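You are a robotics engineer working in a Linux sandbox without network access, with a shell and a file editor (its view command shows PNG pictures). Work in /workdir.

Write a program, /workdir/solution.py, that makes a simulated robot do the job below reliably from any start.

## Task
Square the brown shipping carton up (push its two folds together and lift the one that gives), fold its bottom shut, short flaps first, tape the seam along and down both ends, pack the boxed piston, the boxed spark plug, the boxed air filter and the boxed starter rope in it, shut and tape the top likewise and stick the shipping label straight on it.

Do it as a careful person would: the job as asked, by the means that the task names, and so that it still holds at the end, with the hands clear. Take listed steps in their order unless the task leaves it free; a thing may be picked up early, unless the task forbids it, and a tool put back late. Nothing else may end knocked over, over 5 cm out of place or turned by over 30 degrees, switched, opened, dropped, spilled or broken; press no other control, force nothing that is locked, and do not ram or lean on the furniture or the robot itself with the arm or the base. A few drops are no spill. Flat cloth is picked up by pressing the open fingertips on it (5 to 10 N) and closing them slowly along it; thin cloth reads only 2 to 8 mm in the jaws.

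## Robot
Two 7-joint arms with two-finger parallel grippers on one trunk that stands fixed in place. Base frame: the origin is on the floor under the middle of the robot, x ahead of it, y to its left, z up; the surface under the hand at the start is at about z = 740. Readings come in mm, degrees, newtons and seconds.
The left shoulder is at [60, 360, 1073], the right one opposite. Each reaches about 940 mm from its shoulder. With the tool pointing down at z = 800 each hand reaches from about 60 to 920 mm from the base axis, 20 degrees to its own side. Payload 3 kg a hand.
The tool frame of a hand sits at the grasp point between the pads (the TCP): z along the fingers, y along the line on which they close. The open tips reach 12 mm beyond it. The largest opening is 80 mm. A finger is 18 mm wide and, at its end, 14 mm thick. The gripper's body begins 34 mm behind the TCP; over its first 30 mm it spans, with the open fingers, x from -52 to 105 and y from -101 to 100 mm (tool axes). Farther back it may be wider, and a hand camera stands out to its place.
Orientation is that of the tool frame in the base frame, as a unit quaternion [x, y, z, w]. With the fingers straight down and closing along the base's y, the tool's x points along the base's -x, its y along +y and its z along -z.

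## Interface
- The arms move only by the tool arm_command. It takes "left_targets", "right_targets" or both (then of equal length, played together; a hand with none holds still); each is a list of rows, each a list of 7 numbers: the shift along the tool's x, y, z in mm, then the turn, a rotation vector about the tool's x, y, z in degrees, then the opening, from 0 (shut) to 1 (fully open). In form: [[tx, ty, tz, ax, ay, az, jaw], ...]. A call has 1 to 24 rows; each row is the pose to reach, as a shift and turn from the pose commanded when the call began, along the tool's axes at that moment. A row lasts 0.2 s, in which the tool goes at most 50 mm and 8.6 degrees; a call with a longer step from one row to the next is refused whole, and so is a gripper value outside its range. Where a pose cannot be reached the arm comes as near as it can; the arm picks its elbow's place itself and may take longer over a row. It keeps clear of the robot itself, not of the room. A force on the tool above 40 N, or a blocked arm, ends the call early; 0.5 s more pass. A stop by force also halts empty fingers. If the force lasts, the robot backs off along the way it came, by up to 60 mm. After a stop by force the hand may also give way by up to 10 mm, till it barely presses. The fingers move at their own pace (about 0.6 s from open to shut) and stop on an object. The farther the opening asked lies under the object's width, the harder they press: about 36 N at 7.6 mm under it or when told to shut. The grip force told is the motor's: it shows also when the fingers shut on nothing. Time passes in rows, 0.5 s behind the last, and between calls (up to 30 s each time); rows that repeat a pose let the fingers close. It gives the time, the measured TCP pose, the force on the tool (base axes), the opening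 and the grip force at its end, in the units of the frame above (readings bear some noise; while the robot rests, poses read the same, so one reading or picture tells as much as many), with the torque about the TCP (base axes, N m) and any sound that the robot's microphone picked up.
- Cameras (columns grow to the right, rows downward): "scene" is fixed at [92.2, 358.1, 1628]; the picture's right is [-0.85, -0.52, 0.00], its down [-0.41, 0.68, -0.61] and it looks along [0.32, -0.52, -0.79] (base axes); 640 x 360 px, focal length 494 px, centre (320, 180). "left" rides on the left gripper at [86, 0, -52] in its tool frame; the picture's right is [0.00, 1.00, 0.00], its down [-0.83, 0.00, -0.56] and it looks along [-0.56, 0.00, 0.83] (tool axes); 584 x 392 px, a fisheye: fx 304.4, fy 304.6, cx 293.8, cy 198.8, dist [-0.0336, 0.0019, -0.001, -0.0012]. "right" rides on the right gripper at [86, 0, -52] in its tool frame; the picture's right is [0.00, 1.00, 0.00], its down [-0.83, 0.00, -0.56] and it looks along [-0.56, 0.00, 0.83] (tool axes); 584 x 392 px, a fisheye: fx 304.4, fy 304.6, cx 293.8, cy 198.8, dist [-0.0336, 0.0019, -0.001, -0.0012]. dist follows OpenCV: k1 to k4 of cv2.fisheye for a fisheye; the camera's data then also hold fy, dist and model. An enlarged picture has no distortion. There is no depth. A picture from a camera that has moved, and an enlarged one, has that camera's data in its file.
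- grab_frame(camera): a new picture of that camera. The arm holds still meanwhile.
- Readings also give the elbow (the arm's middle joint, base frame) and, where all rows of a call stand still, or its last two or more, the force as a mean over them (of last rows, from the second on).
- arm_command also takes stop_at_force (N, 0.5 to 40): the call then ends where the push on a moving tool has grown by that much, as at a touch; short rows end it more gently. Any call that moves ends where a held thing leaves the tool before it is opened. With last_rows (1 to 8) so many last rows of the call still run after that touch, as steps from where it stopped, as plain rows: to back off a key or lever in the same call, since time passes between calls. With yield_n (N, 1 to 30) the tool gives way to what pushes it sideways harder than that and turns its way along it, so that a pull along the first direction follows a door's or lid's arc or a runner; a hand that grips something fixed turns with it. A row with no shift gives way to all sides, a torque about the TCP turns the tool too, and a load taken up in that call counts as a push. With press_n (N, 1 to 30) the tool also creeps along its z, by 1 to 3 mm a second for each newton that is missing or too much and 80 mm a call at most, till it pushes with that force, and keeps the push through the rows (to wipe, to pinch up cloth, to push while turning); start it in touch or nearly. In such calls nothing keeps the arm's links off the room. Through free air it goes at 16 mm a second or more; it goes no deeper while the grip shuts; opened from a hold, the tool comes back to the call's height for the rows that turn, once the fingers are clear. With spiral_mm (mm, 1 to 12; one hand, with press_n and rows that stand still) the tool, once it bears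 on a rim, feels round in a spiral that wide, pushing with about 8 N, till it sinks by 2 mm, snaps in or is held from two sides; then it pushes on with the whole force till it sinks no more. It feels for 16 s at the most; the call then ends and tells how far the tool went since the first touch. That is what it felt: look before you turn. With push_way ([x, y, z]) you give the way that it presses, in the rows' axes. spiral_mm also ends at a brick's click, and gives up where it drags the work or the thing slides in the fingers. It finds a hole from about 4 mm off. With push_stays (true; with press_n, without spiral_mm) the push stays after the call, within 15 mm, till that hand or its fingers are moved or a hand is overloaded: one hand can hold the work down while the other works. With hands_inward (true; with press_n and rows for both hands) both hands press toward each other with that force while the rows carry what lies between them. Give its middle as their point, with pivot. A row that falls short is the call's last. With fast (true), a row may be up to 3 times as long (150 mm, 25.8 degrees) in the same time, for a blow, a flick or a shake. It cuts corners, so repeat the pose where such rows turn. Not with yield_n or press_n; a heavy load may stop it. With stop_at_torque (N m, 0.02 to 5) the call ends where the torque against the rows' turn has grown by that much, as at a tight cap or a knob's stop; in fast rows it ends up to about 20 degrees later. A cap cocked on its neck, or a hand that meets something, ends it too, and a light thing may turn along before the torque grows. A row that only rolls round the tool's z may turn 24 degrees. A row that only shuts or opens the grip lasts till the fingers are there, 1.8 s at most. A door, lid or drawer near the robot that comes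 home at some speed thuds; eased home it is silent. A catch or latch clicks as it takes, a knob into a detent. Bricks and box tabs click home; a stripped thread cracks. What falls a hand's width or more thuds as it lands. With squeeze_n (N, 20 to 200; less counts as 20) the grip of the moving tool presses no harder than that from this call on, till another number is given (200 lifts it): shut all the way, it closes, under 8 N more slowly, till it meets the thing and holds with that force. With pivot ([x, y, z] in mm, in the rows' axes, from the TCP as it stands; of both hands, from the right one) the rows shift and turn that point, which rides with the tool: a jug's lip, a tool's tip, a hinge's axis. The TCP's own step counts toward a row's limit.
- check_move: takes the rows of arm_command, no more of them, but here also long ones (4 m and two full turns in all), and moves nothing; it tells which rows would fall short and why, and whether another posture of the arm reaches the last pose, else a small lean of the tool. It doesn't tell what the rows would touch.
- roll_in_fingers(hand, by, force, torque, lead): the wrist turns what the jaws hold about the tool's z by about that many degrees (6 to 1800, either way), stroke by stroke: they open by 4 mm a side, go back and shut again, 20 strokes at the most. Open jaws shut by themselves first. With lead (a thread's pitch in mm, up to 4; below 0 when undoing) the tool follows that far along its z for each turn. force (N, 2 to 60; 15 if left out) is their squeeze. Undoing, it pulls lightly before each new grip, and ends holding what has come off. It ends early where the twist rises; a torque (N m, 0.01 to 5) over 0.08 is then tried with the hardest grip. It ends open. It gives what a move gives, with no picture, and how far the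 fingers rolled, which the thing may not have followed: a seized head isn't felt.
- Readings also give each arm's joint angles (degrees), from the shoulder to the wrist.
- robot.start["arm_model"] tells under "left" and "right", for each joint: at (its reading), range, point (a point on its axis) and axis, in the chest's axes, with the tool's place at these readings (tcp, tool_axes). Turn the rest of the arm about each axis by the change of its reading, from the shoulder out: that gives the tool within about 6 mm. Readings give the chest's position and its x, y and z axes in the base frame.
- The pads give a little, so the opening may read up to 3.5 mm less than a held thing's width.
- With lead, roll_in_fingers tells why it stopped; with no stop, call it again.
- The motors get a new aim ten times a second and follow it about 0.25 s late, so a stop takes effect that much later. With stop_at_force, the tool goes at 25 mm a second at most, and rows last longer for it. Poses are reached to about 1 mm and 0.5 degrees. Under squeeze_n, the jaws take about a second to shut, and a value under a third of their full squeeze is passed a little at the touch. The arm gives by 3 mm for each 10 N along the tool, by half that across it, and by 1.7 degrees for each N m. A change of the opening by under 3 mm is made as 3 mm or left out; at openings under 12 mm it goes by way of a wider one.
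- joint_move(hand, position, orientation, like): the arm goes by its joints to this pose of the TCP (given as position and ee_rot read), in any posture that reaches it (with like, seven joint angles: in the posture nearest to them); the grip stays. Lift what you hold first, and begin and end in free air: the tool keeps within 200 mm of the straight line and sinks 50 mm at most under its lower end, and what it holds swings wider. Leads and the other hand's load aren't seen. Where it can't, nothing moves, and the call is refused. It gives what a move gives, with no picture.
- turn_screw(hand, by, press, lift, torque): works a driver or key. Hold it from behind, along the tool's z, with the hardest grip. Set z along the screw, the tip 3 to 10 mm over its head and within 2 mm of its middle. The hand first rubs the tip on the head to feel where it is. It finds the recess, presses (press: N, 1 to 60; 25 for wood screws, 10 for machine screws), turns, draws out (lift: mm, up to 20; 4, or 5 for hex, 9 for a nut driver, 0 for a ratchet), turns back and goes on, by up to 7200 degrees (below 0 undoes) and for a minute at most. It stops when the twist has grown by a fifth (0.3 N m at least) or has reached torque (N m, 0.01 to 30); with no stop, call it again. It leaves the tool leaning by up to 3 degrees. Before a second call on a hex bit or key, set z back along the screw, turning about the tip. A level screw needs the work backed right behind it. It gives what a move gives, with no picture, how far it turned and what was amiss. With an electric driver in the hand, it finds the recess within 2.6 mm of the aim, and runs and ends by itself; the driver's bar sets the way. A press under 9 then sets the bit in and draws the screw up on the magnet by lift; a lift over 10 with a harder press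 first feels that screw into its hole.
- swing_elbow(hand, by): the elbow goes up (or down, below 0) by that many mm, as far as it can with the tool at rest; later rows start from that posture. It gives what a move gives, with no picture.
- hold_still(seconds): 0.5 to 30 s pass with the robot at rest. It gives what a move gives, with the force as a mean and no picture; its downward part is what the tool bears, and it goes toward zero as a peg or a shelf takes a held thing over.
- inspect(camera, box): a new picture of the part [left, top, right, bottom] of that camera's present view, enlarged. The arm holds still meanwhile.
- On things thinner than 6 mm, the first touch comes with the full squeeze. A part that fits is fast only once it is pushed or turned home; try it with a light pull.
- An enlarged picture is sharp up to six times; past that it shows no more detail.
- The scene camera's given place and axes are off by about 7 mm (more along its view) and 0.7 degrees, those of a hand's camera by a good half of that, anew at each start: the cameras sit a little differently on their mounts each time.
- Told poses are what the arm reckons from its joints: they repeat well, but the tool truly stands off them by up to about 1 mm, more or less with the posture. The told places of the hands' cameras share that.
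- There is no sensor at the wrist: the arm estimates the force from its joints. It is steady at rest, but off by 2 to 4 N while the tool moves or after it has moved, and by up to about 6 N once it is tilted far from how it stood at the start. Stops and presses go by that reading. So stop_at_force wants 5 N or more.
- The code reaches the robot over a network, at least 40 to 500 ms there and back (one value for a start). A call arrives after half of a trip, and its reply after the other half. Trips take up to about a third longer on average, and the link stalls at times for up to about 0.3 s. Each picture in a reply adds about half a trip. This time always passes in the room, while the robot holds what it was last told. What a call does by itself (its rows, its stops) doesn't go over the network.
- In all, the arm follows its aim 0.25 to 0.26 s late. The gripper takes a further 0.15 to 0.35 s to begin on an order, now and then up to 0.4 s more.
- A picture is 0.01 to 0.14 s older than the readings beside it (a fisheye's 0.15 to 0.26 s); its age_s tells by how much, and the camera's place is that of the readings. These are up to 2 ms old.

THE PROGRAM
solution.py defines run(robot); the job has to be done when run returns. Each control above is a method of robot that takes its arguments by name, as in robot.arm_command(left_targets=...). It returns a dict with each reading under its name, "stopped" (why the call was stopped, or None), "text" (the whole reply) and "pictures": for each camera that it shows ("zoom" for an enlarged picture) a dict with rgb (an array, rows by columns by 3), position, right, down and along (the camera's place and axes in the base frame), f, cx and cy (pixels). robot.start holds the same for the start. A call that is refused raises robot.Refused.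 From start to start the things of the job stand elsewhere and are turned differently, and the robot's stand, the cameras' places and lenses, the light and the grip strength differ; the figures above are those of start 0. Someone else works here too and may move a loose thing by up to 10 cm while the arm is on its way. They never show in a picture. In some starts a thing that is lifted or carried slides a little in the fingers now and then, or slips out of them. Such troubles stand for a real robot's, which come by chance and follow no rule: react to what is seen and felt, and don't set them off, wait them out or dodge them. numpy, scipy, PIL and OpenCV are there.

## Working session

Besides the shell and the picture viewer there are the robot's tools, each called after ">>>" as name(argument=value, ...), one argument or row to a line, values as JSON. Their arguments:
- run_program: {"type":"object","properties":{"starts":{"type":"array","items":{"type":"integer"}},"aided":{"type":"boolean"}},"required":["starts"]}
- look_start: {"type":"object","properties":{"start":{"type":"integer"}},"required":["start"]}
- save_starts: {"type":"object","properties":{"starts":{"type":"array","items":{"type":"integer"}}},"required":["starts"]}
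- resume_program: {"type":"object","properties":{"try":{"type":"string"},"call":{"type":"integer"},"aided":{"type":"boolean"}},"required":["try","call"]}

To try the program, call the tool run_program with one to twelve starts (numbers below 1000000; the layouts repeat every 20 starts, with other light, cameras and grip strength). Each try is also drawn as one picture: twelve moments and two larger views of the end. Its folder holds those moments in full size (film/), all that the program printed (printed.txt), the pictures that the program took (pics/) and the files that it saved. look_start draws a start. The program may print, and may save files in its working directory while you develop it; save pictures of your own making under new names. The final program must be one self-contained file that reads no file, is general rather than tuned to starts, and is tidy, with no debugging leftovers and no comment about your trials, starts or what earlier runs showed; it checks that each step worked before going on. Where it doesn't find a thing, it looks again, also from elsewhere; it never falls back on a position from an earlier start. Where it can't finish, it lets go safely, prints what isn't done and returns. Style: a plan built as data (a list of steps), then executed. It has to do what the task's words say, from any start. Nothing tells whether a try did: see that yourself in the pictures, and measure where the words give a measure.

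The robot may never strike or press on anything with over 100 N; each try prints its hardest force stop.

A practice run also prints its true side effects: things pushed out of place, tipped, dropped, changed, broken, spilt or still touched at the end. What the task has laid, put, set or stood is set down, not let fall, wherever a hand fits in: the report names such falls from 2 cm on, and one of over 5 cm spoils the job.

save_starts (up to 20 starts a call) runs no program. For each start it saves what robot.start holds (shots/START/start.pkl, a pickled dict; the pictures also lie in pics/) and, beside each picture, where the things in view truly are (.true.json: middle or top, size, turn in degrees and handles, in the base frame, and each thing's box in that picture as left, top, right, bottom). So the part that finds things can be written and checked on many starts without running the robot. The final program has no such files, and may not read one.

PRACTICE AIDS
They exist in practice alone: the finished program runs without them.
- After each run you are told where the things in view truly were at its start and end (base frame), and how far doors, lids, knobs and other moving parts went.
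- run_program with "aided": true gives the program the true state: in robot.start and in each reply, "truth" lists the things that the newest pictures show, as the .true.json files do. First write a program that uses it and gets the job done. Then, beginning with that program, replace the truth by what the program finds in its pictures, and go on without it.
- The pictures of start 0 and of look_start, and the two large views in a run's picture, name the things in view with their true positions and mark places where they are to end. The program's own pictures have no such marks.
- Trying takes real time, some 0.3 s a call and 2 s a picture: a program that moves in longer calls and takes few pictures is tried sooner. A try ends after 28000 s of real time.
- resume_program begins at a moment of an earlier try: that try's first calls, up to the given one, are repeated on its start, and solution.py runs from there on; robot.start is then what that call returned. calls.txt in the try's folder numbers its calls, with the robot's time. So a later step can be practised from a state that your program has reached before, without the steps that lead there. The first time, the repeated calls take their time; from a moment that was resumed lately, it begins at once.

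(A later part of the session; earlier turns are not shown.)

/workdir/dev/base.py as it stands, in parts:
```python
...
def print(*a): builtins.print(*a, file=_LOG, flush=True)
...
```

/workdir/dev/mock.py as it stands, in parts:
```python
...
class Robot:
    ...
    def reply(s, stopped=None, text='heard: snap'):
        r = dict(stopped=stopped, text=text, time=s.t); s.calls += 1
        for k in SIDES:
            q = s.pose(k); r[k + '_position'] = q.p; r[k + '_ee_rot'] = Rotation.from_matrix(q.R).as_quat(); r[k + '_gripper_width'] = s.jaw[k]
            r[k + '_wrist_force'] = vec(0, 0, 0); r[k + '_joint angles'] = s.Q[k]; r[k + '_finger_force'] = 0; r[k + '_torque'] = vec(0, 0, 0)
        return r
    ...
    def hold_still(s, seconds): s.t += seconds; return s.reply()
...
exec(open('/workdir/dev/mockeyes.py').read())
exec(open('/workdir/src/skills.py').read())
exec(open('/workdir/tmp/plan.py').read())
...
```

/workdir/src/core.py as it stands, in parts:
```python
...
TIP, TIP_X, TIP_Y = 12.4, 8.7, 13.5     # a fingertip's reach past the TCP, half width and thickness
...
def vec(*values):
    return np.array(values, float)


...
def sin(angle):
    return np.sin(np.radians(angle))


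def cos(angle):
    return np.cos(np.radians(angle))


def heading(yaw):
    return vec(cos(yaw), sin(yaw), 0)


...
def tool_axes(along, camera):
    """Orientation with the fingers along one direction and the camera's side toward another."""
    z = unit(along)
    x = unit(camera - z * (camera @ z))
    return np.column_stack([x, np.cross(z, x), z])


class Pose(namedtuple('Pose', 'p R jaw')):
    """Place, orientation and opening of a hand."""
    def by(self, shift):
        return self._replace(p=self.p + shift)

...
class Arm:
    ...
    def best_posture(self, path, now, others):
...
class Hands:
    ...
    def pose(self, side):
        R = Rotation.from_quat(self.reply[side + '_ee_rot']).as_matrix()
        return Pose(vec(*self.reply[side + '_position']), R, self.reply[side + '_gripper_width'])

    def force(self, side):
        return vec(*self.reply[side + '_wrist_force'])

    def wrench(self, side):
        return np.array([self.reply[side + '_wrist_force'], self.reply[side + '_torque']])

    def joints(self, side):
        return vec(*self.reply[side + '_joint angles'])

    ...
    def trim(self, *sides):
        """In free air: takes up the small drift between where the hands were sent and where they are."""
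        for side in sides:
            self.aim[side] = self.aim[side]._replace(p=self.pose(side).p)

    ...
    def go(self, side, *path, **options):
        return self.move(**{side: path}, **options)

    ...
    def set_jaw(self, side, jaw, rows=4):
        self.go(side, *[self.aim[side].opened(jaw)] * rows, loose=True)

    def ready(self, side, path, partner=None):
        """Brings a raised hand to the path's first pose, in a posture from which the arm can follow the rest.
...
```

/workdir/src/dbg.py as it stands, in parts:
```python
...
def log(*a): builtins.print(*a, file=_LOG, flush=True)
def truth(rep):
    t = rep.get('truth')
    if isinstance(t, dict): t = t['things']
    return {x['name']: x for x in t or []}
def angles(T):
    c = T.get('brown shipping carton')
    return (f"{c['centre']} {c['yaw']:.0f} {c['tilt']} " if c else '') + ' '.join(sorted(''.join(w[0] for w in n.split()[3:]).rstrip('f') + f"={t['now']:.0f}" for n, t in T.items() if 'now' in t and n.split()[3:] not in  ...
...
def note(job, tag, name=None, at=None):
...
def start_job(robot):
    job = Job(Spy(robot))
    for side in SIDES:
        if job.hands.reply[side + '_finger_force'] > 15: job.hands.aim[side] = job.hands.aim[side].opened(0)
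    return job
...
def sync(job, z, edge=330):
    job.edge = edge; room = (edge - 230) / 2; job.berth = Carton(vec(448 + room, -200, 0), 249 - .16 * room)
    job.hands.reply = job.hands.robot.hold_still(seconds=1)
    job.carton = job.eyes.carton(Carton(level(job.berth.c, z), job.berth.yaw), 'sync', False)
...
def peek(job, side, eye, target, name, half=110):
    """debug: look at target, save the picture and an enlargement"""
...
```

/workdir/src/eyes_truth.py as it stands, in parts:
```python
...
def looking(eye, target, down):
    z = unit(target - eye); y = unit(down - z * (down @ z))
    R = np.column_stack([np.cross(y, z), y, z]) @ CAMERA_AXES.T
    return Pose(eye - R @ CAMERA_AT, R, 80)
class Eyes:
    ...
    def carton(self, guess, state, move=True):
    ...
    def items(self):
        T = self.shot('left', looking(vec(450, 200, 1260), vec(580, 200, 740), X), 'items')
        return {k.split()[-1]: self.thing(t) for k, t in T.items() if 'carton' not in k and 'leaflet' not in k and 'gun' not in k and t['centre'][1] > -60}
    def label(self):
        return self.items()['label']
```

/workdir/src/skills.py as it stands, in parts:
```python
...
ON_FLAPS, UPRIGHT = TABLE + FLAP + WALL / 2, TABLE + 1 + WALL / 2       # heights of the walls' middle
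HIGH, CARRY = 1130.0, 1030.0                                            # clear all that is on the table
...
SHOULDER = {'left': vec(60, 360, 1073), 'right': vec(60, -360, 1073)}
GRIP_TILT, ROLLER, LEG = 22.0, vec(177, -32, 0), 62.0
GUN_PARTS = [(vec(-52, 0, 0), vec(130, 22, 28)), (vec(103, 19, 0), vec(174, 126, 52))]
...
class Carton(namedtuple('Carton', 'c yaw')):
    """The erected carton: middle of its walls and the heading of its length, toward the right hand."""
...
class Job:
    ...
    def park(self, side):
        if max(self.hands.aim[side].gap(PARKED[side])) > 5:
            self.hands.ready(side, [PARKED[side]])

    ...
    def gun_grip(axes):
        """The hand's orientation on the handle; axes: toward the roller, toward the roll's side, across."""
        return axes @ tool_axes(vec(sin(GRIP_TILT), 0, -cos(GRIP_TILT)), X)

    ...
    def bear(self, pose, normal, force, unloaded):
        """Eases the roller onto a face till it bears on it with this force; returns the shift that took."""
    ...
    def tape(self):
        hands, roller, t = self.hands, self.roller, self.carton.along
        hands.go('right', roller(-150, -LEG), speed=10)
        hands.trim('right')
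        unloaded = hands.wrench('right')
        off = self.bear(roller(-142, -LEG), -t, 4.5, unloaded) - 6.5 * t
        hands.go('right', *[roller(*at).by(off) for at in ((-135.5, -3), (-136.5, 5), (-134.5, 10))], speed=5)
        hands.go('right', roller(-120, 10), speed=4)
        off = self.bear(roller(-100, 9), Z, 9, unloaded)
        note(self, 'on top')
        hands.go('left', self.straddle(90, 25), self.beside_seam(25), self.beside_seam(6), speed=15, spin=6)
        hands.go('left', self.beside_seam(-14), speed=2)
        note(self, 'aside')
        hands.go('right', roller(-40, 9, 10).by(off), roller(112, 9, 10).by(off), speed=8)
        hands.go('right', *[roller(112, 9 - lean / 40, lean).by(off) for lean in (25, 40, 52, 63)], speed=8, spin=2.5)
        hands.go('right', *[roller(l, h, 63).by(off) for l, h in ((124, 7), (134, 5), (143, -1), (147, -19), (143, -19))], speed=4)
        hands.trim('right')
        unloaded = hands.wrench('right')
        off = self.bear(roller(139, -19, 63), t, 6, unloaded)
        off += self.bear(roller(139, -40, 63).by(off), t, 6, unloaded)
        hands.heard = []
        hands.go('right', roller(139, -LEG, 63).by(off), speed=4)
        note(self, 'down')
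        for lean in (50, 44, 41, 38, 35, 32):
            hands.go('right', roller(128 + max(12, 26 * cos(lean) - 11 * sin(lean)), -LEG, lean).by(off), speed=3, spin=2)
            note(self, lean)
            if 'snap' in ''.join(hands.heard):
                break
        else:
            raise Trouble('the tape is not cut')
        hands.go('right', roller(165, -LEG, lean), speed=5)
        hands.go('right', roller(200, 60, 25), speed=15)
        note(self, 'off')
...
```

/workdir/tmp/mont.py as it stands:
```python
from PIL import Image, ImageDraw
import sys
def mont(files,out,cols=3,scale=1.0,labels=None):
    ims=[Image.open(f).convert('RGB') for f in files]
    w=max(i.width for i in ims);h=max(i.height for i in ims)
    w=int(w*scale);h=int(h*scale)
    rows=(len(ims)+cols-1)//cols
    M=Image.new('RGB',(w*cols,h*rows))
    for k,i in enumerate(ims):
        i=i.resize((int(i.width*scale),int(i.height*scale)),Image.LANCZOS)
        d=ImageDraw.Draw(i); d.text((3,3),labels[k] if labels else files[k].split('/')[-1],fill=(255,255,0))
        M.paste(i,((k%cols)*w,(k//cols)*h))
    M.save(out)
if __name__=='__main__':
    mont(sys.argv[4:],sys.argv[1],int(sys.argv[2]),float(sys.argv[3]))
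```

```bash
cd /workdir && tail -3 runs/045_start3/calls.txt; grep -n "77[0-9]\.\|76[0-9]\." runs/045_start3/calls.txt | head -20; cat > tmp/r.py <<'E'
def run(robot):
    job = start_job(robot); sync(job, UPRIGHT); job.things = {}
    c = job.carton; t = c.along
    job.park('right')
    peek(job, 'left', c.c - 300 * t + 150 * Z, c.c - 120 * t + 20 * Z, 'near', 70)
    job.park('left')
    peek(job, 'right', c.c + 280 * t + 170 * Z, c.c + 120 * t + 20 * Z, 'far', 70)
    peek(job, 'right', c.c - 40 * X + 330 * Z, c.c + 50 * Z, 'top', 110)
E
src/mk eyes_truth.py tmp/r.py
```

```text
475 834.4 s arm_command
476 834.5 s grab_frame
477 834.8 s inspect
438:438 760.5 s arm_command
439:439 761.3 s arm_command
440:440 762.4 s arm_command
441:441 763.2 s arm_command
442:442 764.0 s arm_command
443:443 767.9 s arm_command
444:444 769.1 s arm_command
445:445 771.1 s arm_command
446:446 771.3 s grab_frame
447:447 775.0 s arm_command
448:448 777.6 s arm_command
449:449 777.8 s grab_frame
ok
```

>>> resume_program(
  try="045_start3",
  call=477,
  aided=true,
)

```text
start 3: the program ran to its end; ended at 872 s after 20 calls; force stops 0; side effects: none; picture: runs/046_start3/film.png
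truly, at the start (base frame, mm): brown shipping carton middle [505.0, -54.0, 742.0], turned -82.0 degrees; boxed piston middle [410.0, 161.0, 768.0], turned -121.0 degrees; brown shipping carton inside top [461.0, -61.0, 828.0], turned -82.0 degrees; boxed spark plug middle [430.0, 283.0, 753.0], turned 68.0 degrees; boxed air filter middle [533.0, 198.0, 757.0], turned -176.0 degrees; boxed starter rope middle [553.0, 120.0, 755.0], turned 91.0 degrees; shipping label middle [633.0, 239.0, 815.0], turned -87.0 degrees; brown shipping carton back top flap middle [623.0, -209.0, 752.0], turned to 0.0 degrees (shut 90.0, open 0.0); brown shipping carton back wall middle [530.0, -222.0, 752.0], turned to 178.0 degrees (shut 90.0, open 0.0); label feeder middle [659.0, 240.0, 777.0], turned -87.0 degrees; brown shipping carton front top flap middle [598.0, -41.0, 742.0], turned to 0.0 degrees (shut 90.0, open 0.0); brown shipping carton back bottom flap middle [437.0, -236.0, 752.0], turned to 0.0 degrees (shut 90.0, open 0.0); brown shipping carton left top flap middle [589.0, -7.0, 749.0], turned to 0.0 degrees (shut 90.0, open 0.0); brown shipping carton left wall middle [500.0, -19.0, 749.0], turned to 2.0 degrees (shut 90.0, open 0.0); brown shipping carton front bottom flap middle [413.0, -68.0, 742.0], turned to 0.0 degrees (shut 90.0, open 0.0); brown shipping carton left bottom flap middle [411.0, -32.0, 749.0], turned to 0.0 degrees (shut 90.0, open 0.0)
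truly, at the end (base frame, mm): brown shipping carton middle [571.0, -249.0, 792.0], turned -122.0 degrees; shipping label middle [633.0, 239.0, 815.0], turned -87.0 degrees; brown shipping carton front top flap middle [535.0, -226.0, 843.0], turned to 90.2 degrees (shut 90.0, open 0.0); brown shipping carton back top flap middle [459.0, -182.0, 843.0], turned to 90.3 degrees (shut 90.0, open 0.0); brown shipping carton left top flap middle [538.0, -137.0, 839.0], turned to 90.0 degrees (shut 90.0, open 0.0); brown shipping carton right top flap middle [456.0, -271.0, 839.0], turned to 90.0 degrees (shut 90.0, open 0.0); brown shipping carton back wall middle [423.0, -159.0, 792.0], turned to 90.6 degrees (shut 90.0, open 0.0); brown shipping carton left wall middle [561.0, -100.0, 792.0], turned to 89.4 degrees (shut 90.0, open 0.0); brown shipping carton right wall middle [433.0, -308.0, 792.0], turned to 89.4 degrees (shut 90.0, open 0.0); label feeder middle [659.0, 240.0, 777.0], turned -87.0 degrees; red tape gun middle [545.0, -454.0, 769.0], turned 2.0 degrees
truly, parts that move: brown shipping carton back top flap turns from 90 (shut) to 0 (open) degrees: 0 at the start, 0 to 90.3 on the way, 90.3 at the end; brown shipping carton back wall turns from 90 (shut) to 0 (open) degrees: 178 at the start, 90.6 to 178 on the way, 90.6 at the end; brown shipping carton front top flap turns from 90 (shut) to 0 (open) degrees: 0 at the start, -1.4 to 90.3 on the way, 90.2 at the end; brown shipping carton back bottom flap turns from 90 (shut) to 0 (open) degrees: 0 at the start, 0 to 0 on the way, 0 at the end; brown shipping carton left top flap turns from 90 (shut) to 0 (open) degrees: 0 at the start, -0.4 to 157 on the way, 90 at the end; brown shipping carton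 left wall turns from 90 (shut) to 0 (open) degrees: 2 at the start, 2 to 89.4 on the way, 89.4 at the end; brown shipping carton front bottom flap turns from 90 (shut) to 0 (open) degrees: 0 at the start, 0 to 90.2 on the way, 90 at the end; brown shipping carton left bottom flap turns from 90 (shut) to 0 (open) degrees: 0 at the start, 0 to 89.9 on the way, 89.8 at the end
```

```bash
cd /workdir && dev/lg 10 190; dev/mv 3 0.75 near_z far_z top_z
```

```text
runs/046_start3
   saw sync off [-1. -4.] -3.0 [571.0, -249.0, 792.0] -122 90 bt=90 ft=90 lt=90 rt=90 rw=89
   jm right [-26. -28.   2. 138.   1.  70. -24.]
   peek near 30.99164715651807
   peek far 28.945961633952493
   peek top 38.66125782388468
```

View /workdir/tmp/a.png

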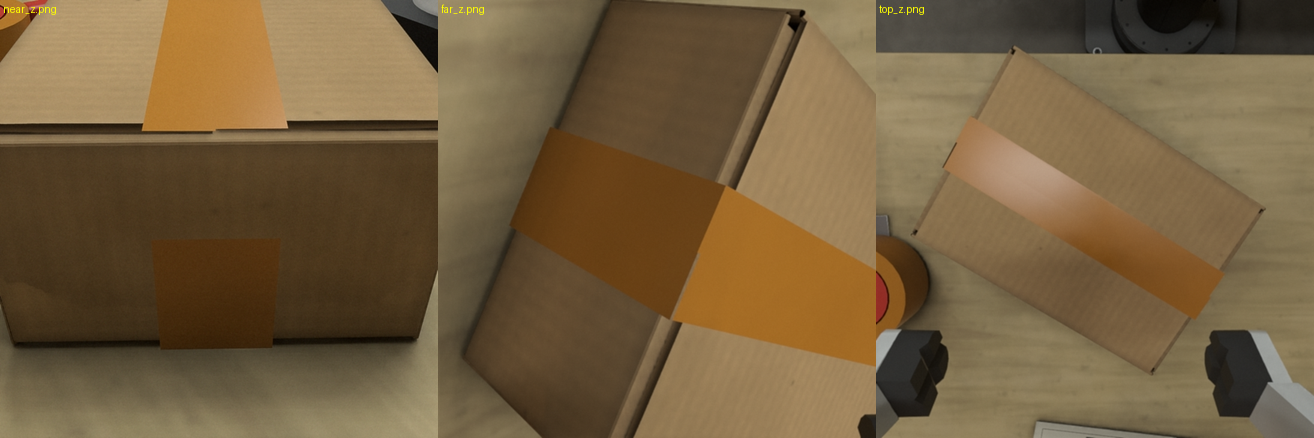

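```bash
cd /workdir && sed -n 10,36p runs/041_start3/log.txt | cut -c1-110; sed -n 430,440p runs/045_start3/calls.txt; cat > tmp/r.py <<'E'
def feel(job, pose, normal, unloaded):
    arm = pose.R @ job.gun_grip(np.eye(3)).T @ ROLLER / 1000
    weights = vec(1, 18)[:, None]
    wrenches = np.array([(weights * [axis, np.cross(arm, axis)]).ravel() for axis in np.eye(3)]).T
    return np.linalg.lstsq(wrenches, (weights * (job.hands.wrench('right') - unloaded)).ravel())[0]
def run(robot):
    job = start_job(robot); job.hands.reply = job.hands.robot.hold_still(seconds=1); job.carton = Carton(vec(572, -249, 792), 239)
    hands, roller, t = job.hands, job.roller, job.carton.along
    hands.go('right', roller(-150, -LEG), speed=10)
    hands.trim('right')
    unloaded = hands.wrench('right')
    off = job.bear(roller(-142, -LEG), -t, 4.5, unloaded) - 6.5 * t
    for h in range(-57, 0, 5):
        p = roller(-135.5, h).by(off); hands.go('right', p, speed=5); f = feel(job, p, -t, unloaded)
        log(h, round(-f @ t, 1), round(f[2], 1), 'd', round((hands.pose('right').p - p.p) @ t, 1), 'w', hands.pose('right').jaw, (hands.wrench('right')[1] - unloaded[1]) * 10)
E
src/mk eyes_truth.py tmp/r.py
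```

```text
   saw sync off [3.5 1.2] 1.0 [413.0, -164.0, 876.0] -108 90 bb=90 fb=90 lb=90 lw=88 rw=88
== tape (call +19)
   bear 0 -0.5 0.7
   bear 3.0 -0.3 1.1
   bear 6.0 0.6 1.7
   bear 9.0 2.5 3.5
   bear 11.9 4.1 5.1
   > heard: rip, rip
   > heard: rip, rip
   > heard: rip
   bear 0 11.1 11.1
   bear -0.7 11.2 11.2
   bear -1.5 8.9 8.9
[292] on top | l d[ 1.1  0.4 11.3] F[ 0.7 -0.3 16.5] w26.6 | r d[-0.3 -0.7  0.8] F[1.6 3.6 6.7] w21.8 | [413.0
[298] aside | l d[ 0.5  0.2 10.7] F[-1.9  1.2 21.3] w30.3 | r d[ 0.  -0.8  0.8] F[2.6 2.3 6.6] w21.8 | [414.0,
   > heard: rip, rip, rip
   bear 0 0.2 1.6
   > heard: rip
   bear 3.0 3.5 7.0
   bear 4.5 4.3 9.9
   bear 5.4 4.7 10.0
   > heard: rip
[320] down | l d[ 2.5  2.1 10.5] F[ 1.7  5.4 21.3] w30.3 | r d[ 0.2  0.1 -0.2] F[ 0.7 -0.9 -2.2] w21.8 | [416.
[324] 50 | l d[ 2.5  2.  10.5] F[ 0.5  5.8 22.5] w30.7 | r d[-0.5  0.6  0.5] F[ 1.  -3.3 -2.6] w21.8 | [416.0,
[326] 44 | l d[ 2.5  1.9 10.5] F[ 0.8  6.2 22.6] w30.7 | r d[0.  0.4 0.8] F[-0.1 -1.5 -2.5] w21.8 | [416.0, -1
   > heard: snap
[328] 40 | l d[ 2.3  1.9 10.5] F[ 0.1  5.4 22.2] w30.7 | r d[-1.  -0.1  0.2] F[ 0.6 -1.8 -3.6] w21.8 | [416.0,
430 754.7 s arm_command
431 754.9 s grab_frame
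432 757.0 s arm_command
433 757.1 s grab_frame
434 757.3 s inspect
435 757.7 s grab_frame
436 758.1 s grab_frame
437 759.2 s arm_command
438 760.5 s arm_command
439 761.3 s arm_command
440 762.4 s arm_command
ok
```

>>> resume_program(
  try="045_start3",
  call=436,
  aided=true,
)

```text
start 3: the program crashed; ended at 762 s after 2 calls; force stops 0; side effects: parcel back top is still touched; parcel front top is still touched; parcel gun is still touched; picture: runs/047_start3/film.png
truly, at the start (base frame, mm): brown shipping carton middle [505.0, -54.0, 742.0], turned -82.0 degrees; boxed piston middle [410.0, 161.0, 768.0], turned -121.0 degrees; brown shipping carton inside top [461.0, -61.0, 828.0], turned -82.0 degrees; boxed spark plug middle [430.0, 283.0, 753.0], turned 68.0 degrees; boxed air filter middle [533.0, 198.0, 757.0], turned -176.0 degrees; boxed starter rope middle [553.0, 120.0, 755.0], turned 91.0 degrees; shipping label middle [633.0, 239.0, 815.0], turned -87.0 degrees; brown shipping carton back top flap middle [623.0, -209.0, 752.0], turned to 0.0 degrees (shut 90.0, open 0.0); brown shipping carton back wall middle [530.0, -222.0, 752.0], turned to 178.0 degrees (shut 90.0, open 0.0); label feeder middle [659.0, 240.0, 777.0], turned -87.0 degrees; brown shipping carton front top flap middle [598.0, -41.0, 742.0], turned to 0.0 degrees (shut 90.0, open 0.0); brown shipping carton back bottom flap middle [437.0, -236.0, 752.0], turned to 0.0 degrees (shut 90.0, open 0.0); brown shipping carton left top flap middle [589.0, -7.0, 749.0], turned to 0.0 degrees (shut 90.0, open 0.0); brown shipping carton left wall middle [500.0, -19.0, 749.0], turned to 2.0 degrees (shut 90.0, open 0.0); brown shipping carton front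 bottom flap middle [413.0, -68.0, 742.0], turned to 0.0 degrees (shut 90.0, open 0.0); brown shipping carton left bottom flap middle [411.0, -32.0, 749.0], turned to 0.0 degrees (shut 90.0, open 0.0)
truly, at the end (base frame, mm): brown shipping carton middle [572.0, -249.0, 792.0], turned -121.0 degrees; boxed air filter middle [529.0, -227.0, 786.0], turned 149.0 degrees; shipping label middle [633.0, 239.0, 815.0], turned -87.0 degrees; brown shipping carton right top flap middle [456.0, -271.0, 839.0], turned to 90.0 degrees (shut 90.0, open 0.0); red tape gun middle [668.0, -74.0, 925.0], turned 27.0 degrees; brown shipping carton right wall middle [434.0, -308.0, 792.0], turned to 89.4 degrees (shut 90.0, open 0.0); brown shipping carton front top flap middle [535.0, -227.0, 843.0], turned to 90.3 degrees (shut 90.0, open 0.0); brown shipping carton back top flap middle [460.0, -182.0, 843.0], turned to 90.3 degrees (shut 90.0, open 0.0); brown shipping carton back wall middle [423.0, -160.0, 792.0], turned to 90.6 degrees (shut 90.0, open 0.0); brown shipping carton front bottom flap middle [535.0, -227.0, 742.0], turned to 90.0 degrees (shut 90.0, open 0.0); brown shipping carton left top flap middle [539.0, -138.0, 839.0], turned to 90.0 degrees (shut 90.0, open 0.0); brown shipping carton left bottom flap middle [539.0, -137.0, 745.0], turned to 89.7 degrees (shut 90.0, open 0.0); brown shipping carton left wall middle [561.0, -100.0, 792.0], turned to 89.4 degrees (shut 90.0, open 0.0); carton leaflet middle [882.0, -72.0, 873.0], turned -97.0 degrees; label feeder middle [659.0, 240.0, 777.0], turned -87.0 degrees
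truly, parts that move: brown shipping carton back top flap turns from 90 (shut) to 0 (open) degrees: 0 at the start, 0 to 90.3 on the way, 90.3 at the end; brown shipping carton back wall turns from 90 (shut) to 0 (open) degrees: 178 at the start, 90.6 to 178 on the way, 90.6 at the end; brown shipping carton front top flap turns from 90 (shut) to 0 (open) degrees: 0 at the start, -1.4 to 90.3 on the way, 90.3 at the end; brown shipping carton back bottom flap turns from 90 (shut) to 0 (open) degrees: 0 at the start, 0 to 0 on the way, 0 at the end; brown shipping carton left top flap turns from 90 (shut) to 0 (open) degrees: 0 at the start, -0.4 to 157 on the way, 90 at the end; brown shipping carton left wall turns from 90 (shut) to 0 (open) degrees: 2 at the start, 2 to 89.4 on the way, 89.4 at the end; brown shipping carton front bottom flap turns from 90 (shut) to 0 (open) degrees: 0 at the start, 0 to 90.2 on the way, 90 at the end; brown shipping carton left bottom flap turns from 90 (shut) to 0 (open) degrees: 0 at the start, 0 to 89.9 on the way, 89.7 at the end
Traceback (most recent call last):
  File "solution.py", line 910, in run
    hands.go('right', roller(-150, -LEG), speed=10)
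    ~~~~~~~~^^^^^^^^^^^^^^^^^^^^^^^^^^^^^^^^^^^^^^^
  File "solution.py", line 284, in go
    return self.move(**{side: path}, **options)
           ~~~~~~~~~^^^^^^^^^^^^^^^^^^^^^^^^^^^
  File "solution.py", line 278, in move
    raise Trouble(why)
<run_path>.Trouble: out of reach
```

```bash
cd /workdir && dev/lg 40 190
```

```text
runs/047_start3
   > right hand out of reach, approached as far as the arm can: row 9 (row 9: the arm is stretched; short by 9.0 mm and 0.0 degrees)
```

```bash
cd /workdir && sed -i 's/Carton(vec(572, -249, 792), 239)/Carton(vec(497.5, -204.5, 792), 239)/' tmp/r.py && src/mk eyes_truth.py tmp/r.py
```

```text
ok
```

>>> resume_program(
  try="045_start3",
  call=436,
  aided=true,
)

```text
start 3: the program ran to its end; ended at 776 s after 19 calls; force stops 0; side effects: parcel back top is still touched; parcel front top is still touched; parcel gun is still touched; picture: runs/048_start3/film.png
truly, at the start (base frame, mm): brown shipping carton middle [505.0, -54.0, 742.0], turned -82.0 degrees; boxed piston middle [410.0, 161.0, 768.0], turned -121.0 degrees; brown shipping carton inside top [461.0, -61.0, 828.0], turned -82.0 degrees; boxed spark plug middle [430.0, 283.0, 753.0], turned 68.0 degrees; boxed air filter middle [533.0, 198.0, 757.0], turned -176.0 degrees; boxed starter rope middle [553.0, 120.0, 755.0], turned 91.0 degrees; shipping label middle [633.0, 239.0, 815.0], turned -87.0 degrees; brown shipping carton back top flap middle [623.0, -209.0, 752.0], turned to 0.0 degrees (shut 90.0, open 0.0); brown shipping carton back wall middle [530.0, -222.0, 752.0], turned to 178.0 degrees (shut 90.0, open 0.0); label feeder middle [659.0, 240.0, 777.0], turned -87.0 degrees; brown shipping carton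 front top flap middle [598.0, -41.0, 742.0], turned to 0.0 degrees (shut 90.0, open 0.0); brown shipping carton back bottom flap middle [437.0, -236.0, 752.0], turned to 0.0 degrees (shut 90.0, open 0.0); brown shipping carton left top flap middle [589.0, -7.0, 749.0], turned to 0.0 degrees (shut 90.0, open 0.0); brown shipping carton left wall middle [500.0, -19.0, 749.0], turned to 2.0 degrees (shut 90.0, open 0.0); brown shipping carton front bottom flap middle [413.0, -68.0, 742.0], turned to 0.0 degrees (shut 90.0, open 0.0); brown shipping carton left bottom flap middle [411.0, -32.0, 749.0], turned to 0.0 degrees (shut 90.0, open 0.0)
truly, at the end (base frame, mm): shipping label middle [633.0, 239.0, 815.0], turned -87.0 degrees; red tape gun middle [591.0, -48.0, 985.0], turned 61.0 degrees; brown shipping carton front top flap middle [535.0, -227.0, 843.0], turned to 90.3 degrees (shut 90.0, open 0.0); brown shipping carton back top flap middle [460.0, -183.0, 843.0], turned to 90.3 degrees (shut 90.0, open 0.0); brown shipping carton back wall middle [423.0, -160.0, 792.0], turned to 90.6 degrees (shut 90.0, open 0.0); brown shipping carton left top flap middle [539.0, -138.0, 839.0], turned to 90.0 degrees (shut 90.0, open 0.0); brown shipping carton left wall middle [561.0, -101.0, 792.0], turned to 89.4 degrees (shut 90.0, open 0.0); carton leaflet middle [882.0, -72.0, 873.0], turned -97.0 degrees; label feeder middle [659.0, 240.0, 777.0], turned -87.0 degrees
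truly, parts that move: brown shipping carton back top flap turns from 90 (shut) to 0 (open) degrees: 0 at the start, 0 to 90.3 on the way, 90.3 at the end; brown shipping carton back wall turns from 90 (shut) to 0 (open) degrees: 178 at the start, 90.6 to 178 on the way, 90.6 at the end; brown shipping carton front top flap turns from 90 (shut) to 0 (open) degrees: 0 at the start, 0 to 90.3 on the way, 90.3 at the end; brown shipping carton back bottom flap turns from 90 (shut) to 0 (open) degrees: 0 at the start, 0 to 0 on the way, 0 at the end; brown shipping carton left top flap turns from 90 (shut) to 0 (open) degrees: 0 at the start, 0 to 90 on the way, 90 at the end; brown shipping carton left wall turns from 90 (shut) to 0 (open) degrees: 2 at the start, 2 to 89.4 on the way, 89.4 at the end; brown shipping carton front bottom flap turns from 90 (shut) to 0 (open) degrees: 0 at the start, 0 to 0 on the way, 0 at the end; brown shipping carton left bottom flap turns from 90 (shut) to 0 (open) degrees: 0 at the start, 0 to 0 on the way, 0 at the end
```

```bash
cd /workdir && dev/lg 40 190
```

```text
runs/048_start3
   bear 0 0.1 [0.1 0.7 0.4]
   bear 3.0 -0.0 [0.2 0.9 0.2]
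   bear 6.0 0.1 [0.5 1.  0.7]
   bear 9.0 2.2 [1.3 3.  0.4]
   bear 10.8 3.7 [1.4 4.  1. ]
-57 4.0 -1.1 d -1.5 w 21.8 [ 6.9 -3.3 -0.4]
-52 3.7 -1.7 d -1.5 w 21.8 [ 7.  -2.6  0. ]
-47 3.6 -2.2 d -1.5 w 21.8 [ 7.3 -1.9 -0.8]
-42 3.5 -2.8 d -1.4 w 21.8 [ 7.6 -1.5 -1.1]
-37 3.3 -4.2 d -1.0 w 21.8 [ 8.4 -0.3 -1.2]
-32 2.9 -4.3 d -1.2 w 21.8 [ 7.7  0.3 -0.1]
-27 3.0 -4.0 d -1.2 w 21.8 [ 8.2  1.1 -1. ]
-22 3.0 -3.0 d -1.4 w 21.8 [ 7.6  0.8 -0.9]
-17 3.0 -3.2 d -1.4 w 21.8 [ 7.4  0.1 -1. ]
-12 2.6 -4.0 d -1.1 w 21.8 [ 7.3  0.9 -0.5]
-7 2.8 -3.7 d -1.0 w 21.8 [ 7.7  0.8 -0.5]
-2 3.2 -2.9 d -1.1 w 21.8 [ 8.1  0.4 -1.1]
```

```bash
cd /workdir && cat > tmp/r.py <<'E'
def feel(job, pose, normal, unloaded):
    arm = pose.R @ job.gun_grip(np.eye(3)).T @ ROLLER / 1000
    weights = vec(1, 18)[:, None]
    wrenches = np.array([(weights * [axis, np.cross(arm, axis)]).ravel() for axis in np.eye(3)]).T
    return np.linalg.lstsq(wrenches, (weights * (job.hands.wrench('right') - unloaded)).ravel())[0]
def gunpose(job):
    T = truth(job.hands.robot.grab_frame(camera='scene')); g = T['red tape gun']; h = job.hands.pose('right')
    log('   gun', h.R.T @ (vec(*g['centre']) - h.p), g['yaw'], g.get('tilt'), angles(T)[:30])
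def run(robot):
    job = start_job(robot); job.hands.reply = job.hands.robot.hold_still(seconds=1); job.carton = Carton(vec(497.5, -204.5, 792), 239)
    hands, roller, t = job.hands, job.roller, job.carton.along
    hands.go('right', roller(-150, -LEG), speed=10)
    hands.trim('right')
    unloaded = hands.wrench('right'); gunpose(job)
    def at(l, h, lean=0):
        p = roller(l, h, lean); hands.go('right', p, speed=5); f = feel(job, p, -t, unloaded)
        log(l, h, round(-f @ t, 1), round(f[2], 1), 'd', round((hands.pose('right').p - p.p) @ t, 1), 'w', hands.pose('right').jaw, (hands.wrench('right')[1] - unloaded[1]) * 10, hands.reply['right_finger_force'])
    for l in range(-136, -121, 2): at(l, -LEG)
    gunpose(job)
    for h in range(-54, 0, 8): at(-122, h)
    gunpose(job)
    for l, h in ((-124, 2), (-126, 6), (-124, 10), (-115, 9), (-100, 9)): at(l, h)
    gunpose(job)
E
src/mk eyes_truth.py tmp/r.py
```

```text
ok
```

>>> resume_program(
  try="045_start3",
  call=436,
  aided=true,
)

```text
start 3: the program ran to its end; ended at 781 s after 26 calls; force stops 0; side effects: parcel back top is still touched; parcel front top is still touched; parcel gun is still touched; picture: runs/049_start3/film.png
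truly, at the start (base frame, mm): brown shipping carton middle [505.0, -54.0, 742.0], turned -82.0 degrees; boxed piston middle [410.0, 161.0, 768.0], turned -121.0 degrees; brown shipping carton inside top [461.0, -61.0, 828.0], turned -82.0 degrees; boxed spark plug middle [430.0, 283.0, 753.0], turned 68.0 degrees; boxed air filter middle [533.0, 198.0, 757.0], turned -176.0 degrees; boxed starter rope middle [553.0, 120.0, 755.0], turned 91.0 degrees; shipping label middle [633.0, 239.0, 815.0], turned -87.0 degrees; brown shipping carton back top flap middle [623.0, -209.0, 752.0], turned to 0.0 degrees (shut 90.0, open 0.0); brown shipping carton back wall middle [530.0, -222.0, 752.0], turned to 178.0 degrees (shut 90.0, open 0.0); label feeder middle [659.0, 240.0, 777.0], turned -87.0 degrees; brown shipping carton front top flap middle [598.0, -41.0, 742.0], turned to 0.0 degrees (shut 90.0, open 0.0); brown shipping carton back bottom flap middle [437.0, -236.0, 752.0], turned to 0.0 degrees (shut 90.0, open 0.0); brown shipping carton left top flap middle [589.0, -7.0, 749.0], turned to 0.0 degrees (shut 90.0, open 0.0); brown shipping carton left wall middle [500.0, -19.0, 749.0], turned to 2.0 degrees (shut 90.0, open 0.0); brown shipping carton front bottom flap middle [413.0, -68.0, 742.0], turned to 0.0 degrees (shut 90.0, open 0.0); brown shipping carton left bottom flap middle [411.0, -32.0, 749.0], turned to 0.0 degrees (shut 90.0, open 0.0)
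truly, at the end (base frame, mm): shipping label middle [633.0, 239.0, 815.0], turned -87.0 degrees; red tape gun middle [574.0, -77.0, 998.0], turned -151.0 degrees; brown shipping carton front top flap middle [535.0, -227.0, 843.0], turned to 90.3 degrees (shut 90.0, open 0.0); brown shipping carton back top flap middle [460.0, -183.0, 843.0], turned to 90.3 degrees (shut 90.0, open 0.0); brown shipping carton back wall middle [423.0, -160.0, 792.0], turned to 90.6 degrees (shut 90.0, open 0.0); carton leaflet middle [882.0, -72.0, 873.0], turned -97.0 degrees; label feeder middle [659.0, 240.0, 777.0], turned -87.0 degrees
truly, parts that move: brown shipping carton back top flap turns from 90 (shut) to 0 (open) degrees: 0 at the start, 0 to 90.3 on the way, 90.3 at the end; brown shipping carton back wall turns from 90 (shut) to 0 (open) degrees: 178 at the start, 90.6 to 178 on the way, 90.6 at the end; brown shipping carton front top flap turns from 90 (shut) to 0 (open) degrees: 0 at the start, 0 to 90.3 on the way, 90.3 at the end; brown shipping carton back bottom flap turns from 90 (shut) to 0 (open) degrees: 0 at the start, 0 to 0 on the way, 0 at the end; brown shipping carton left top flap turns from 90 (shut) to 0 (open) degrees: 0 at the start, 0 to 90.2 on the way, 90.2 at the end; brown shipping carton left wall turns from 90 (shut) to 0 (open) degrees: 2 at the start, 2 to 89.4 on the way, 89.4 at the end; brown shipping carton front bottom flap turns from 90 (shut) to 0 (open) degrees: 0 at the start, 0 to 0 on the way, 0 at the end; brown shipping carton left bottom flap turns from 90 (shut) to 0 (open) degrees: 0 at the start, 0 to 0 on the way, 0 at the end
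```

```bash
cd /workdir && dev/lg 50 190
```

```text
runs/049_start3
   gun [ 34.5 -16.9  14.1] -22.0 90 bt=90 ft=90 lt=90 lw=89
-136 -62.0 1.0 0.0 d -0.1 w 21.8 [ 1.3 -1.3 -0.5] 32.8
-134 -62.0 2.0 -0.8 d -0.8 w 21.8 [ 4.  -0.9 -0.9] 33.3
-132 -62.0 3.5 -0.1 d -0.9 w 21.8 [ 5.8 -2.5 -0.2] 32.7
   > heard: rip
-130 -62.0 4.7 0.2 d -0.9 w 21.8 [ 7.7 -3.3 -0.8] 33.1
-128 -62.0 5.5 0.0 d -1.8 w 21.8 [ 8.8 -4.3 -1.3] 33.4
-126 -62.0 6.2 -0.1 d -1.5 w 22.2 [ 9.8 -5.5 -1. ] 32.2
-124 -62.0 6.5 0.0 d -1.4 w 22.2 [10.9 -4.4 -0.5] 33.0
-122 -62.0 6.5 -0.6 d -1.3 w 22.6 [11.2 -4.6 -1.1] 32.9
   gun [ 34.  -19.   13.6] 61.0 90 bt=90 ft=90 lt=90 lw=89
-122 -54 5.7 -3.7 d -0.9 w 22.6 [11.8 -2.8 -2.6] 32.8
   > heard: snap, rip
-122 -46 5.6 -3.6 d -1.1 w 22.6 [11.7 -2.2 -2. ] 33.4
-122 -38 5.2 -3.3 d -1.1 w 22.6 [11.3 -1.2 -1.8] 33.4
   > heard: rip
-122 -30 5.1 -2.3 d -1.0 w 22.6 [ 9.8 -2.3 -1.7] 32.5
-122 -22 5.0 -2.6 d -1.3 w 22.6 [ 9.7 -2.2  0.1] 33.5
   > heard: rip
-122 -14 5.1 -2.1 d -2.0 w 22.6 [ 9.5 -3.   0.5] 33.0
-122 -6 5.5 -3.9 d -1.2 w 22.6 [11.7 -2.  -0.7] 33.3
   gun [ 33.9 -19.4  13.9] 58.0 90 bt=90 ft=90 lt=90 lw=89
-124 2 2.5 -1.3 d -0.7 w 22.6 [ 6.5  1.4 -0.4] 32.6
   > heard: rip
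-126 6 1.7 0.2 d 0.0 w 21.8 [ 4.6  1.8 -0.7] 33.3
-124 10 1.1 -1.7 d -0.0 w 21.8 [4.  2.1 0.3] 33.1
-115 9 0.7 8.9 d -0.2 w 21.8 [-0.4  2.7  0.2] 33.1
   > heard: rip
-100 9 0.5 7.0 d -0.1 w 21.8 [-0.7  1.7  0.2] 32.9
   gun [ 34.3 -16.7  13.9] -150.0 90 bt=90 ft=90 lt=90 lw=89
```

```bash
cd /workdir && ls runs/002_start1 runs/003_start1 runs/004_start1 runs/002_start1/pics runs/003_start1/pics | head -80; ls tmp/*.png pics | head -40
```

```text
runs/002_start1:
pics

runs/002_start1/pics:
000_left.json
000_left.png
000_right.json
000_right.png
000_scene.json
000_scene.png

runs/003_start1:
calls.txt
feeder.pkl
feeder.png
feeder_z.pkl
feeder_z.png
film
film.png
gun_top.pkl
gun_top.png
gun_top_z0.pkl
gun_top_z0.png
gun_top_z1.pkl
gun_top_z1.png
leaf.pkl
leaf.png
leaf_z0.pkl
leaf_z0.png
leaf_z1.pkl
leaf_z1.png
leaf_z2.pkl
leaf_z2.png
leaf_z3.pkl
leaf_z3.png
pics
printed.txt
scene.pkl
scene.png
solution.py

runs/003_start1/pics:
000_left.json
000_left.png
000_right.json
000_right.png
000_scene.json
000_scene.png
002_right.json
002_right.png
003_zoom.json
003_zoom.png
004_zoom.json
004_zoom.png
005_zoom.json
005_zoom.png
006_zoom.json
006_zoom.png
009_right.json
009_right.png
010_zoom.json
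010_zoom.png
011_zoom.json
011_zoom.png
013_left.json
013_left.png
014_zoom.json
014_zoom.png
015_scene.json
015_scene.png

runs/004_start1:
calls.txt
film
film.png
g0.pkl
g0.png
g1.pkl
g1.png
g2.pkl
tmp/a.png
tmp/b.png
tmp/scenes.png

pics:
```

```bash
cd /workdir && python3 tmp/mont.py tmp/a.png 2 1.0 runs/003_start1/leaf_z0.png runs/003_start1/leaf_z1.png runs/003_start1/leaf_z2.png runs/003_start1/leaf_z3.png; python3 -c "
from PIL import Image; print(Image.open('/workdir/tmp/a.png').size)"
```

```text
(1168, 1168)
```

View /workdir/tmp/a.png

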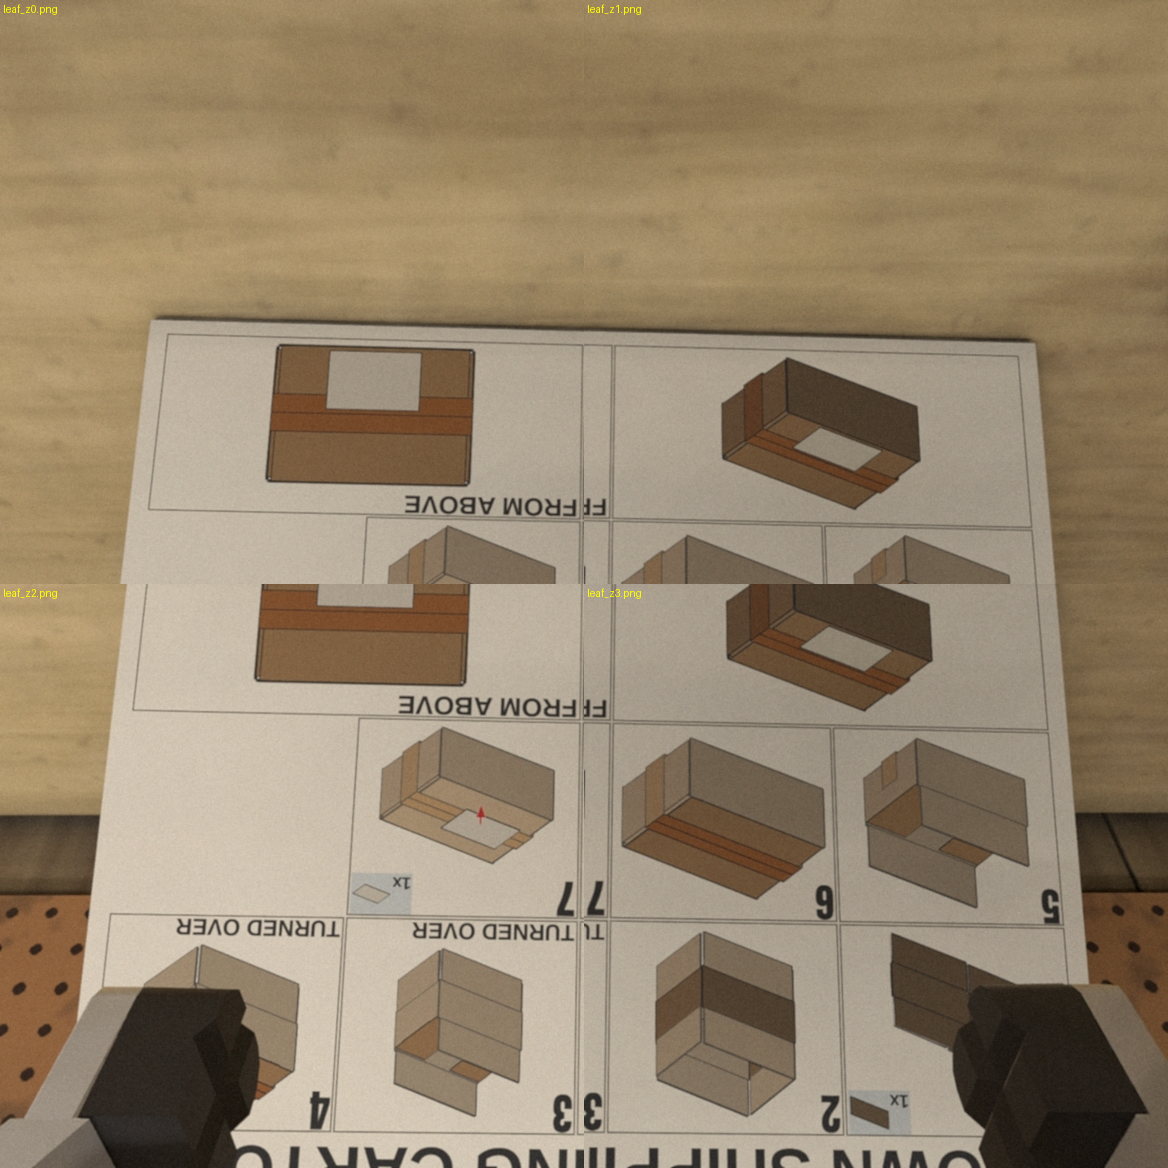

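```bash
cd /workdir
python3 - <<'E'
s=open('src/skills.py').read()
s=s.replace("vec(177, -32, 0), 62.0","vec(177, -32, 0), 48.0")
s=s.replace("""        off = self.bear(roller(-142, -LEG), -t, 4.5, unloaded) - 6.5 * t
        hands.go('right', *[roller(*at).by(off) for at in ((-135.5, -3), (-136.5, 5), (-134.5, 10))], speed=5)
        hands.go('right', roller(-120, 10), speed=4)
""","""        off = self.bear(roller(-142, -LEG), -t, 3.5, unloaded)
        hands.go('right', *[roller(*at).by(off) for at in ((-138, -LEG), (-134, -LEG), (-134, -LEG), (-134, -4), (-132, 2), (-131, 7))], speed=4)
        hands.go('right', roller(-116, 9), speed=4)
""")
s=s.replace("""        hands.heard = []
        hands.go('right', roller(139, -LEG, 63).by(off), speed=4)
        note(self, 'down')
""","""        hands.go('right', roller(139, -LEG, 63).by(off), speed=4)
        note(self, 'down')
        hands.heard = []
""")
s=s.replace("off += self.bear(roller(139, -40, 63).by(off), t, 6, unloaded)","off += self.bear(roller(139, -34, 63).by(off), t, 6, unloaded)")
open('src/skills.py','w').write(s)
E
cat > tmp/r.py <<'E'
def snap(job, name, half=70):
    z = job.hands.robot.inspect(camera='right', box=[int(294 - 1.5 * half), 199 - half, int(294 + 1.5 * half), 199 + half])
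    Image.fromarray(z['pictures']['zoom']['rgb']).save(name + '.png')
    T = truth(z); T.update(truth(job.hands.robot.grab_frame(camera='left'))); L = T.get('shipping label', {})
    log(name, job.hands.pose('left').p, job.hands.force('left'), job.hands.pose('left').jaw, {k: v for k, v in L.items() if k not in ('name', 'box')})
def run(robot):
    job = start_job(robot); sync(job, UPRIGHT); job.things = {}
    hands = job.hands; job.park('right')
    lab = job.eyes.label(); log(lab)
    d = heading(lab.yaw + 90)
    def pinch(depth, tilt=32, jaw=40, up=0):
        R = tool_axes(d * cos(tilt) - Z * sin(tilt), np.cross(Z, d) * SIGN)
        return Pose(lab.c + (depth - 57) * d + up * Z - TIP * R[:, 2], R, jaw)
    best = None
    for SIGN in (1, -1):
        m = hands.arms['left'].best_posture([pinch(-40).at(1000), pinch(-40), pinch(16)], hands.joints('left'), [None] * 3)[1]; log(SIGN, m)
        if best is None or m > best[0]: best = m, SIGN
    SIGN = best[1]
    hands.ready('left', [pinch(-40).at(1000), pinch(-40), pinch(16)])
    hands.go('left', pinch(-40), speed=20); hands.trim('left')
    eye = looking(vec(560, -60, 960), vec(590, 239, 825), -Z)
    hands.ready('right', [eye.at(HIGH), eye]); hands.go('right', eye, speed=25)
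    snap(job, 'a0')
    hands.go('left', pinch(16), speed=6); snap(job, 'a1')
    hands.set_jaw('left', 0, 6); snap(job, 'a2')
    hands.go('left', pinch(6, jaw=0, up=10), speed=3, loose=True); snap(job, 'a3')
    hands.go('left', pinch(-10, jaw=0, up=35), speed=4, loose=True); snap(job, 'a4')
    hands.go('left', pinch(-30, jaw=0, up=80), speed=5, loose=True); snap(job, 'a5', 100)
E
src/mk eyes_truth.py tmp/r.py
```

```text
ok
```

>>> resume_program(
  try="045_start3",
  call=477,
  aided=true,
)

```text
start 3: the program crashed; ended at 863 s after 11 calls; force stops 0; side effects: parcel front top is still touched; picture: runs/050_start3/film.png
truly, at the start (base frame, mm): brown shipping carton middle [505.0, -54.0, 742.0], turned -82.0 degrees; boxed piston middle [410.0, 161.0, 768.0], turned -121.0 degrees; brown shipping carton inside top [461.0, -61.0, 828.0], turned -82.0 degrees; boxed spark plug middle [430.0, 283.0, 753.0], turned 68.0 degrees; boxed air filter middle [533.0, 198.0, 757.0], turned -176.0 degrees; boxed starter rope middle [553.0, 120.0, 755.0], turned 91.0 degrees; shipping label middle [633.0, 239.0, 815.0], turned -87.0 degrees; brown shipping carton back top flap middle [623.0, -209.0, 752.0], turned to 0.0 degrees (shut 90.0, open 0.0); brown shipping carton back wall middle [530.0, -222.0, 752.0], turned to 178.0 degrees (shut 90.0, open 0.0); label feeder middle [659.0, 240.0, 777.0], turned -87.0 degrees; brown shipping carton front top flap middle [598.0, -41.0, 742.0], turned to 0.0 degrees (shut 90.0, open 0.0); brown shipping carton back bottom flap middle [437.0, -236.0, 752.0], turned to 0.0 degrees (shut 90.0, open 0.0); brown shipping carton left top flap middle [589.0, -7.0, 749.0], turned to 0.0 degrees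 (shut 90.0, open 0.0); brown shipping carton left wall middle [500.0, -19.0, 749.0], turned to 2.0 degrees (shut 90.0, open 0.0); brown shipping carton front bottom flap middle [413.0, -68.0, 742.0], turned to 0.0 degrees (shut 90.0, open 0.0); brown shipping carton left bottom flap middle [411.0, -32.0, 749.0], turned to 0.0 degrees (shut 90.0, open 0.0)
truly, at the end (base frame, mm): brown shipping carton middle [573.0, -248.0, 792.0], turned -121.0 degrees; shipping label middle [633.0, 239.0, 815.0], turned -87.0 degrees; label feeder middle [659.0, 240.0, 777.0], turned -87.0 degrees; brown shipping carton left top flap middle [540.0, -137.0, 839.0], turned to 90.0 degrees (shut 90.0, open 0.0); brown shipping carton left wall middle [562.0, -100.0, 792.0], turned to 89.4 degrees (shut 90.0, open 0.0); brown shipping carton back top flap middle [461.0, -182.0, 843.0], turned to 90.3 degrees (shut 90.0, open 0.0); brown shipping carton front top flap middle [536.0, -226.0, 843.0], turned to 90.2 degrees (shut 90.0, open 0.0); brown shipping carton back wall middle [424.0, -159.0, 792.0], turned to 90.6 degrees (shut 90.0, open 0.0); brown shipping carton right top flap middle [457.0, -271.0, 839.0], turned to 90.0 degrees (shut 90.0, open 0.0); carton leaflet middle [882.0, -72.0, 873.0], turned -97.0 degrees; brown shipping carton right wall middle [434.0, -308.0, 792.0], turned to 89.4 degrees (shut 90.0, open 0.0)
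truly, parts that move: brown shipping carton back top flap turns from 90 (shut) to 0 (open) degrees: 0 at the start, 0 to 90.3 on the way, 90.3 at the end; brown shipping carton back wall turns from 90 (shut) to 0 (open) degrees: 178 at the start, 90.6 to 178 on the way, 90.6 at the end; brown shipping carton front top flap turns from 90 (shut) to 0 (open) degrees: 0 at the start, 0 to 90.2 on the way, 90.2 at the end; brown shipping carton back bottom flap turns from 90 (shut) to 0 (open) degrees: 0 at the start, 0 to 0 on the way, 0 at the end; brown shipping carton left top flap turns from 90 (shut) to 0 (open) degrees: 0 at the start, 0 to 90 on the way, 90 at the end; brown shipping carton left wall turns from 90 (shut) to 0 (open) degrees: 2 at the start, 2 to 89.4 on the way, 89.4 at the end; brown shipping carton front bottom flap turns from 90 (shut) to 0 (open) degrees: 0 at the start, 0 to 0 on the way, 0 at the end; brown shipping carton left bottom flap turns from 90 (shut) to 0 (open) degrees: 0 at the start, 0 to 0 on the way, 0 at the end
Traceback (most recent call last):
  File "solution.py", line 923, in run
    hands.ready('right', [eye.at(HIGH), eye]); hands.go('right', eye, speed=25)
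                                               ~~~~~~~~^^^^^^^^^^^^^^^^^^^^^^^^
  File "solution.py", line 284, in go
    return self.move(**{side: path}, **options)
           ~~~~~~~~~^^^^^^^^^^^^^^^^^^^^^^^^^^^
  File "solution.py", line 278, in move
    raise Trouble(why)
<run_path>.Trouble: stopped in row 10 (right hand): the arm was blocked (hand on something outside); the commanded pose is now the measured one
```

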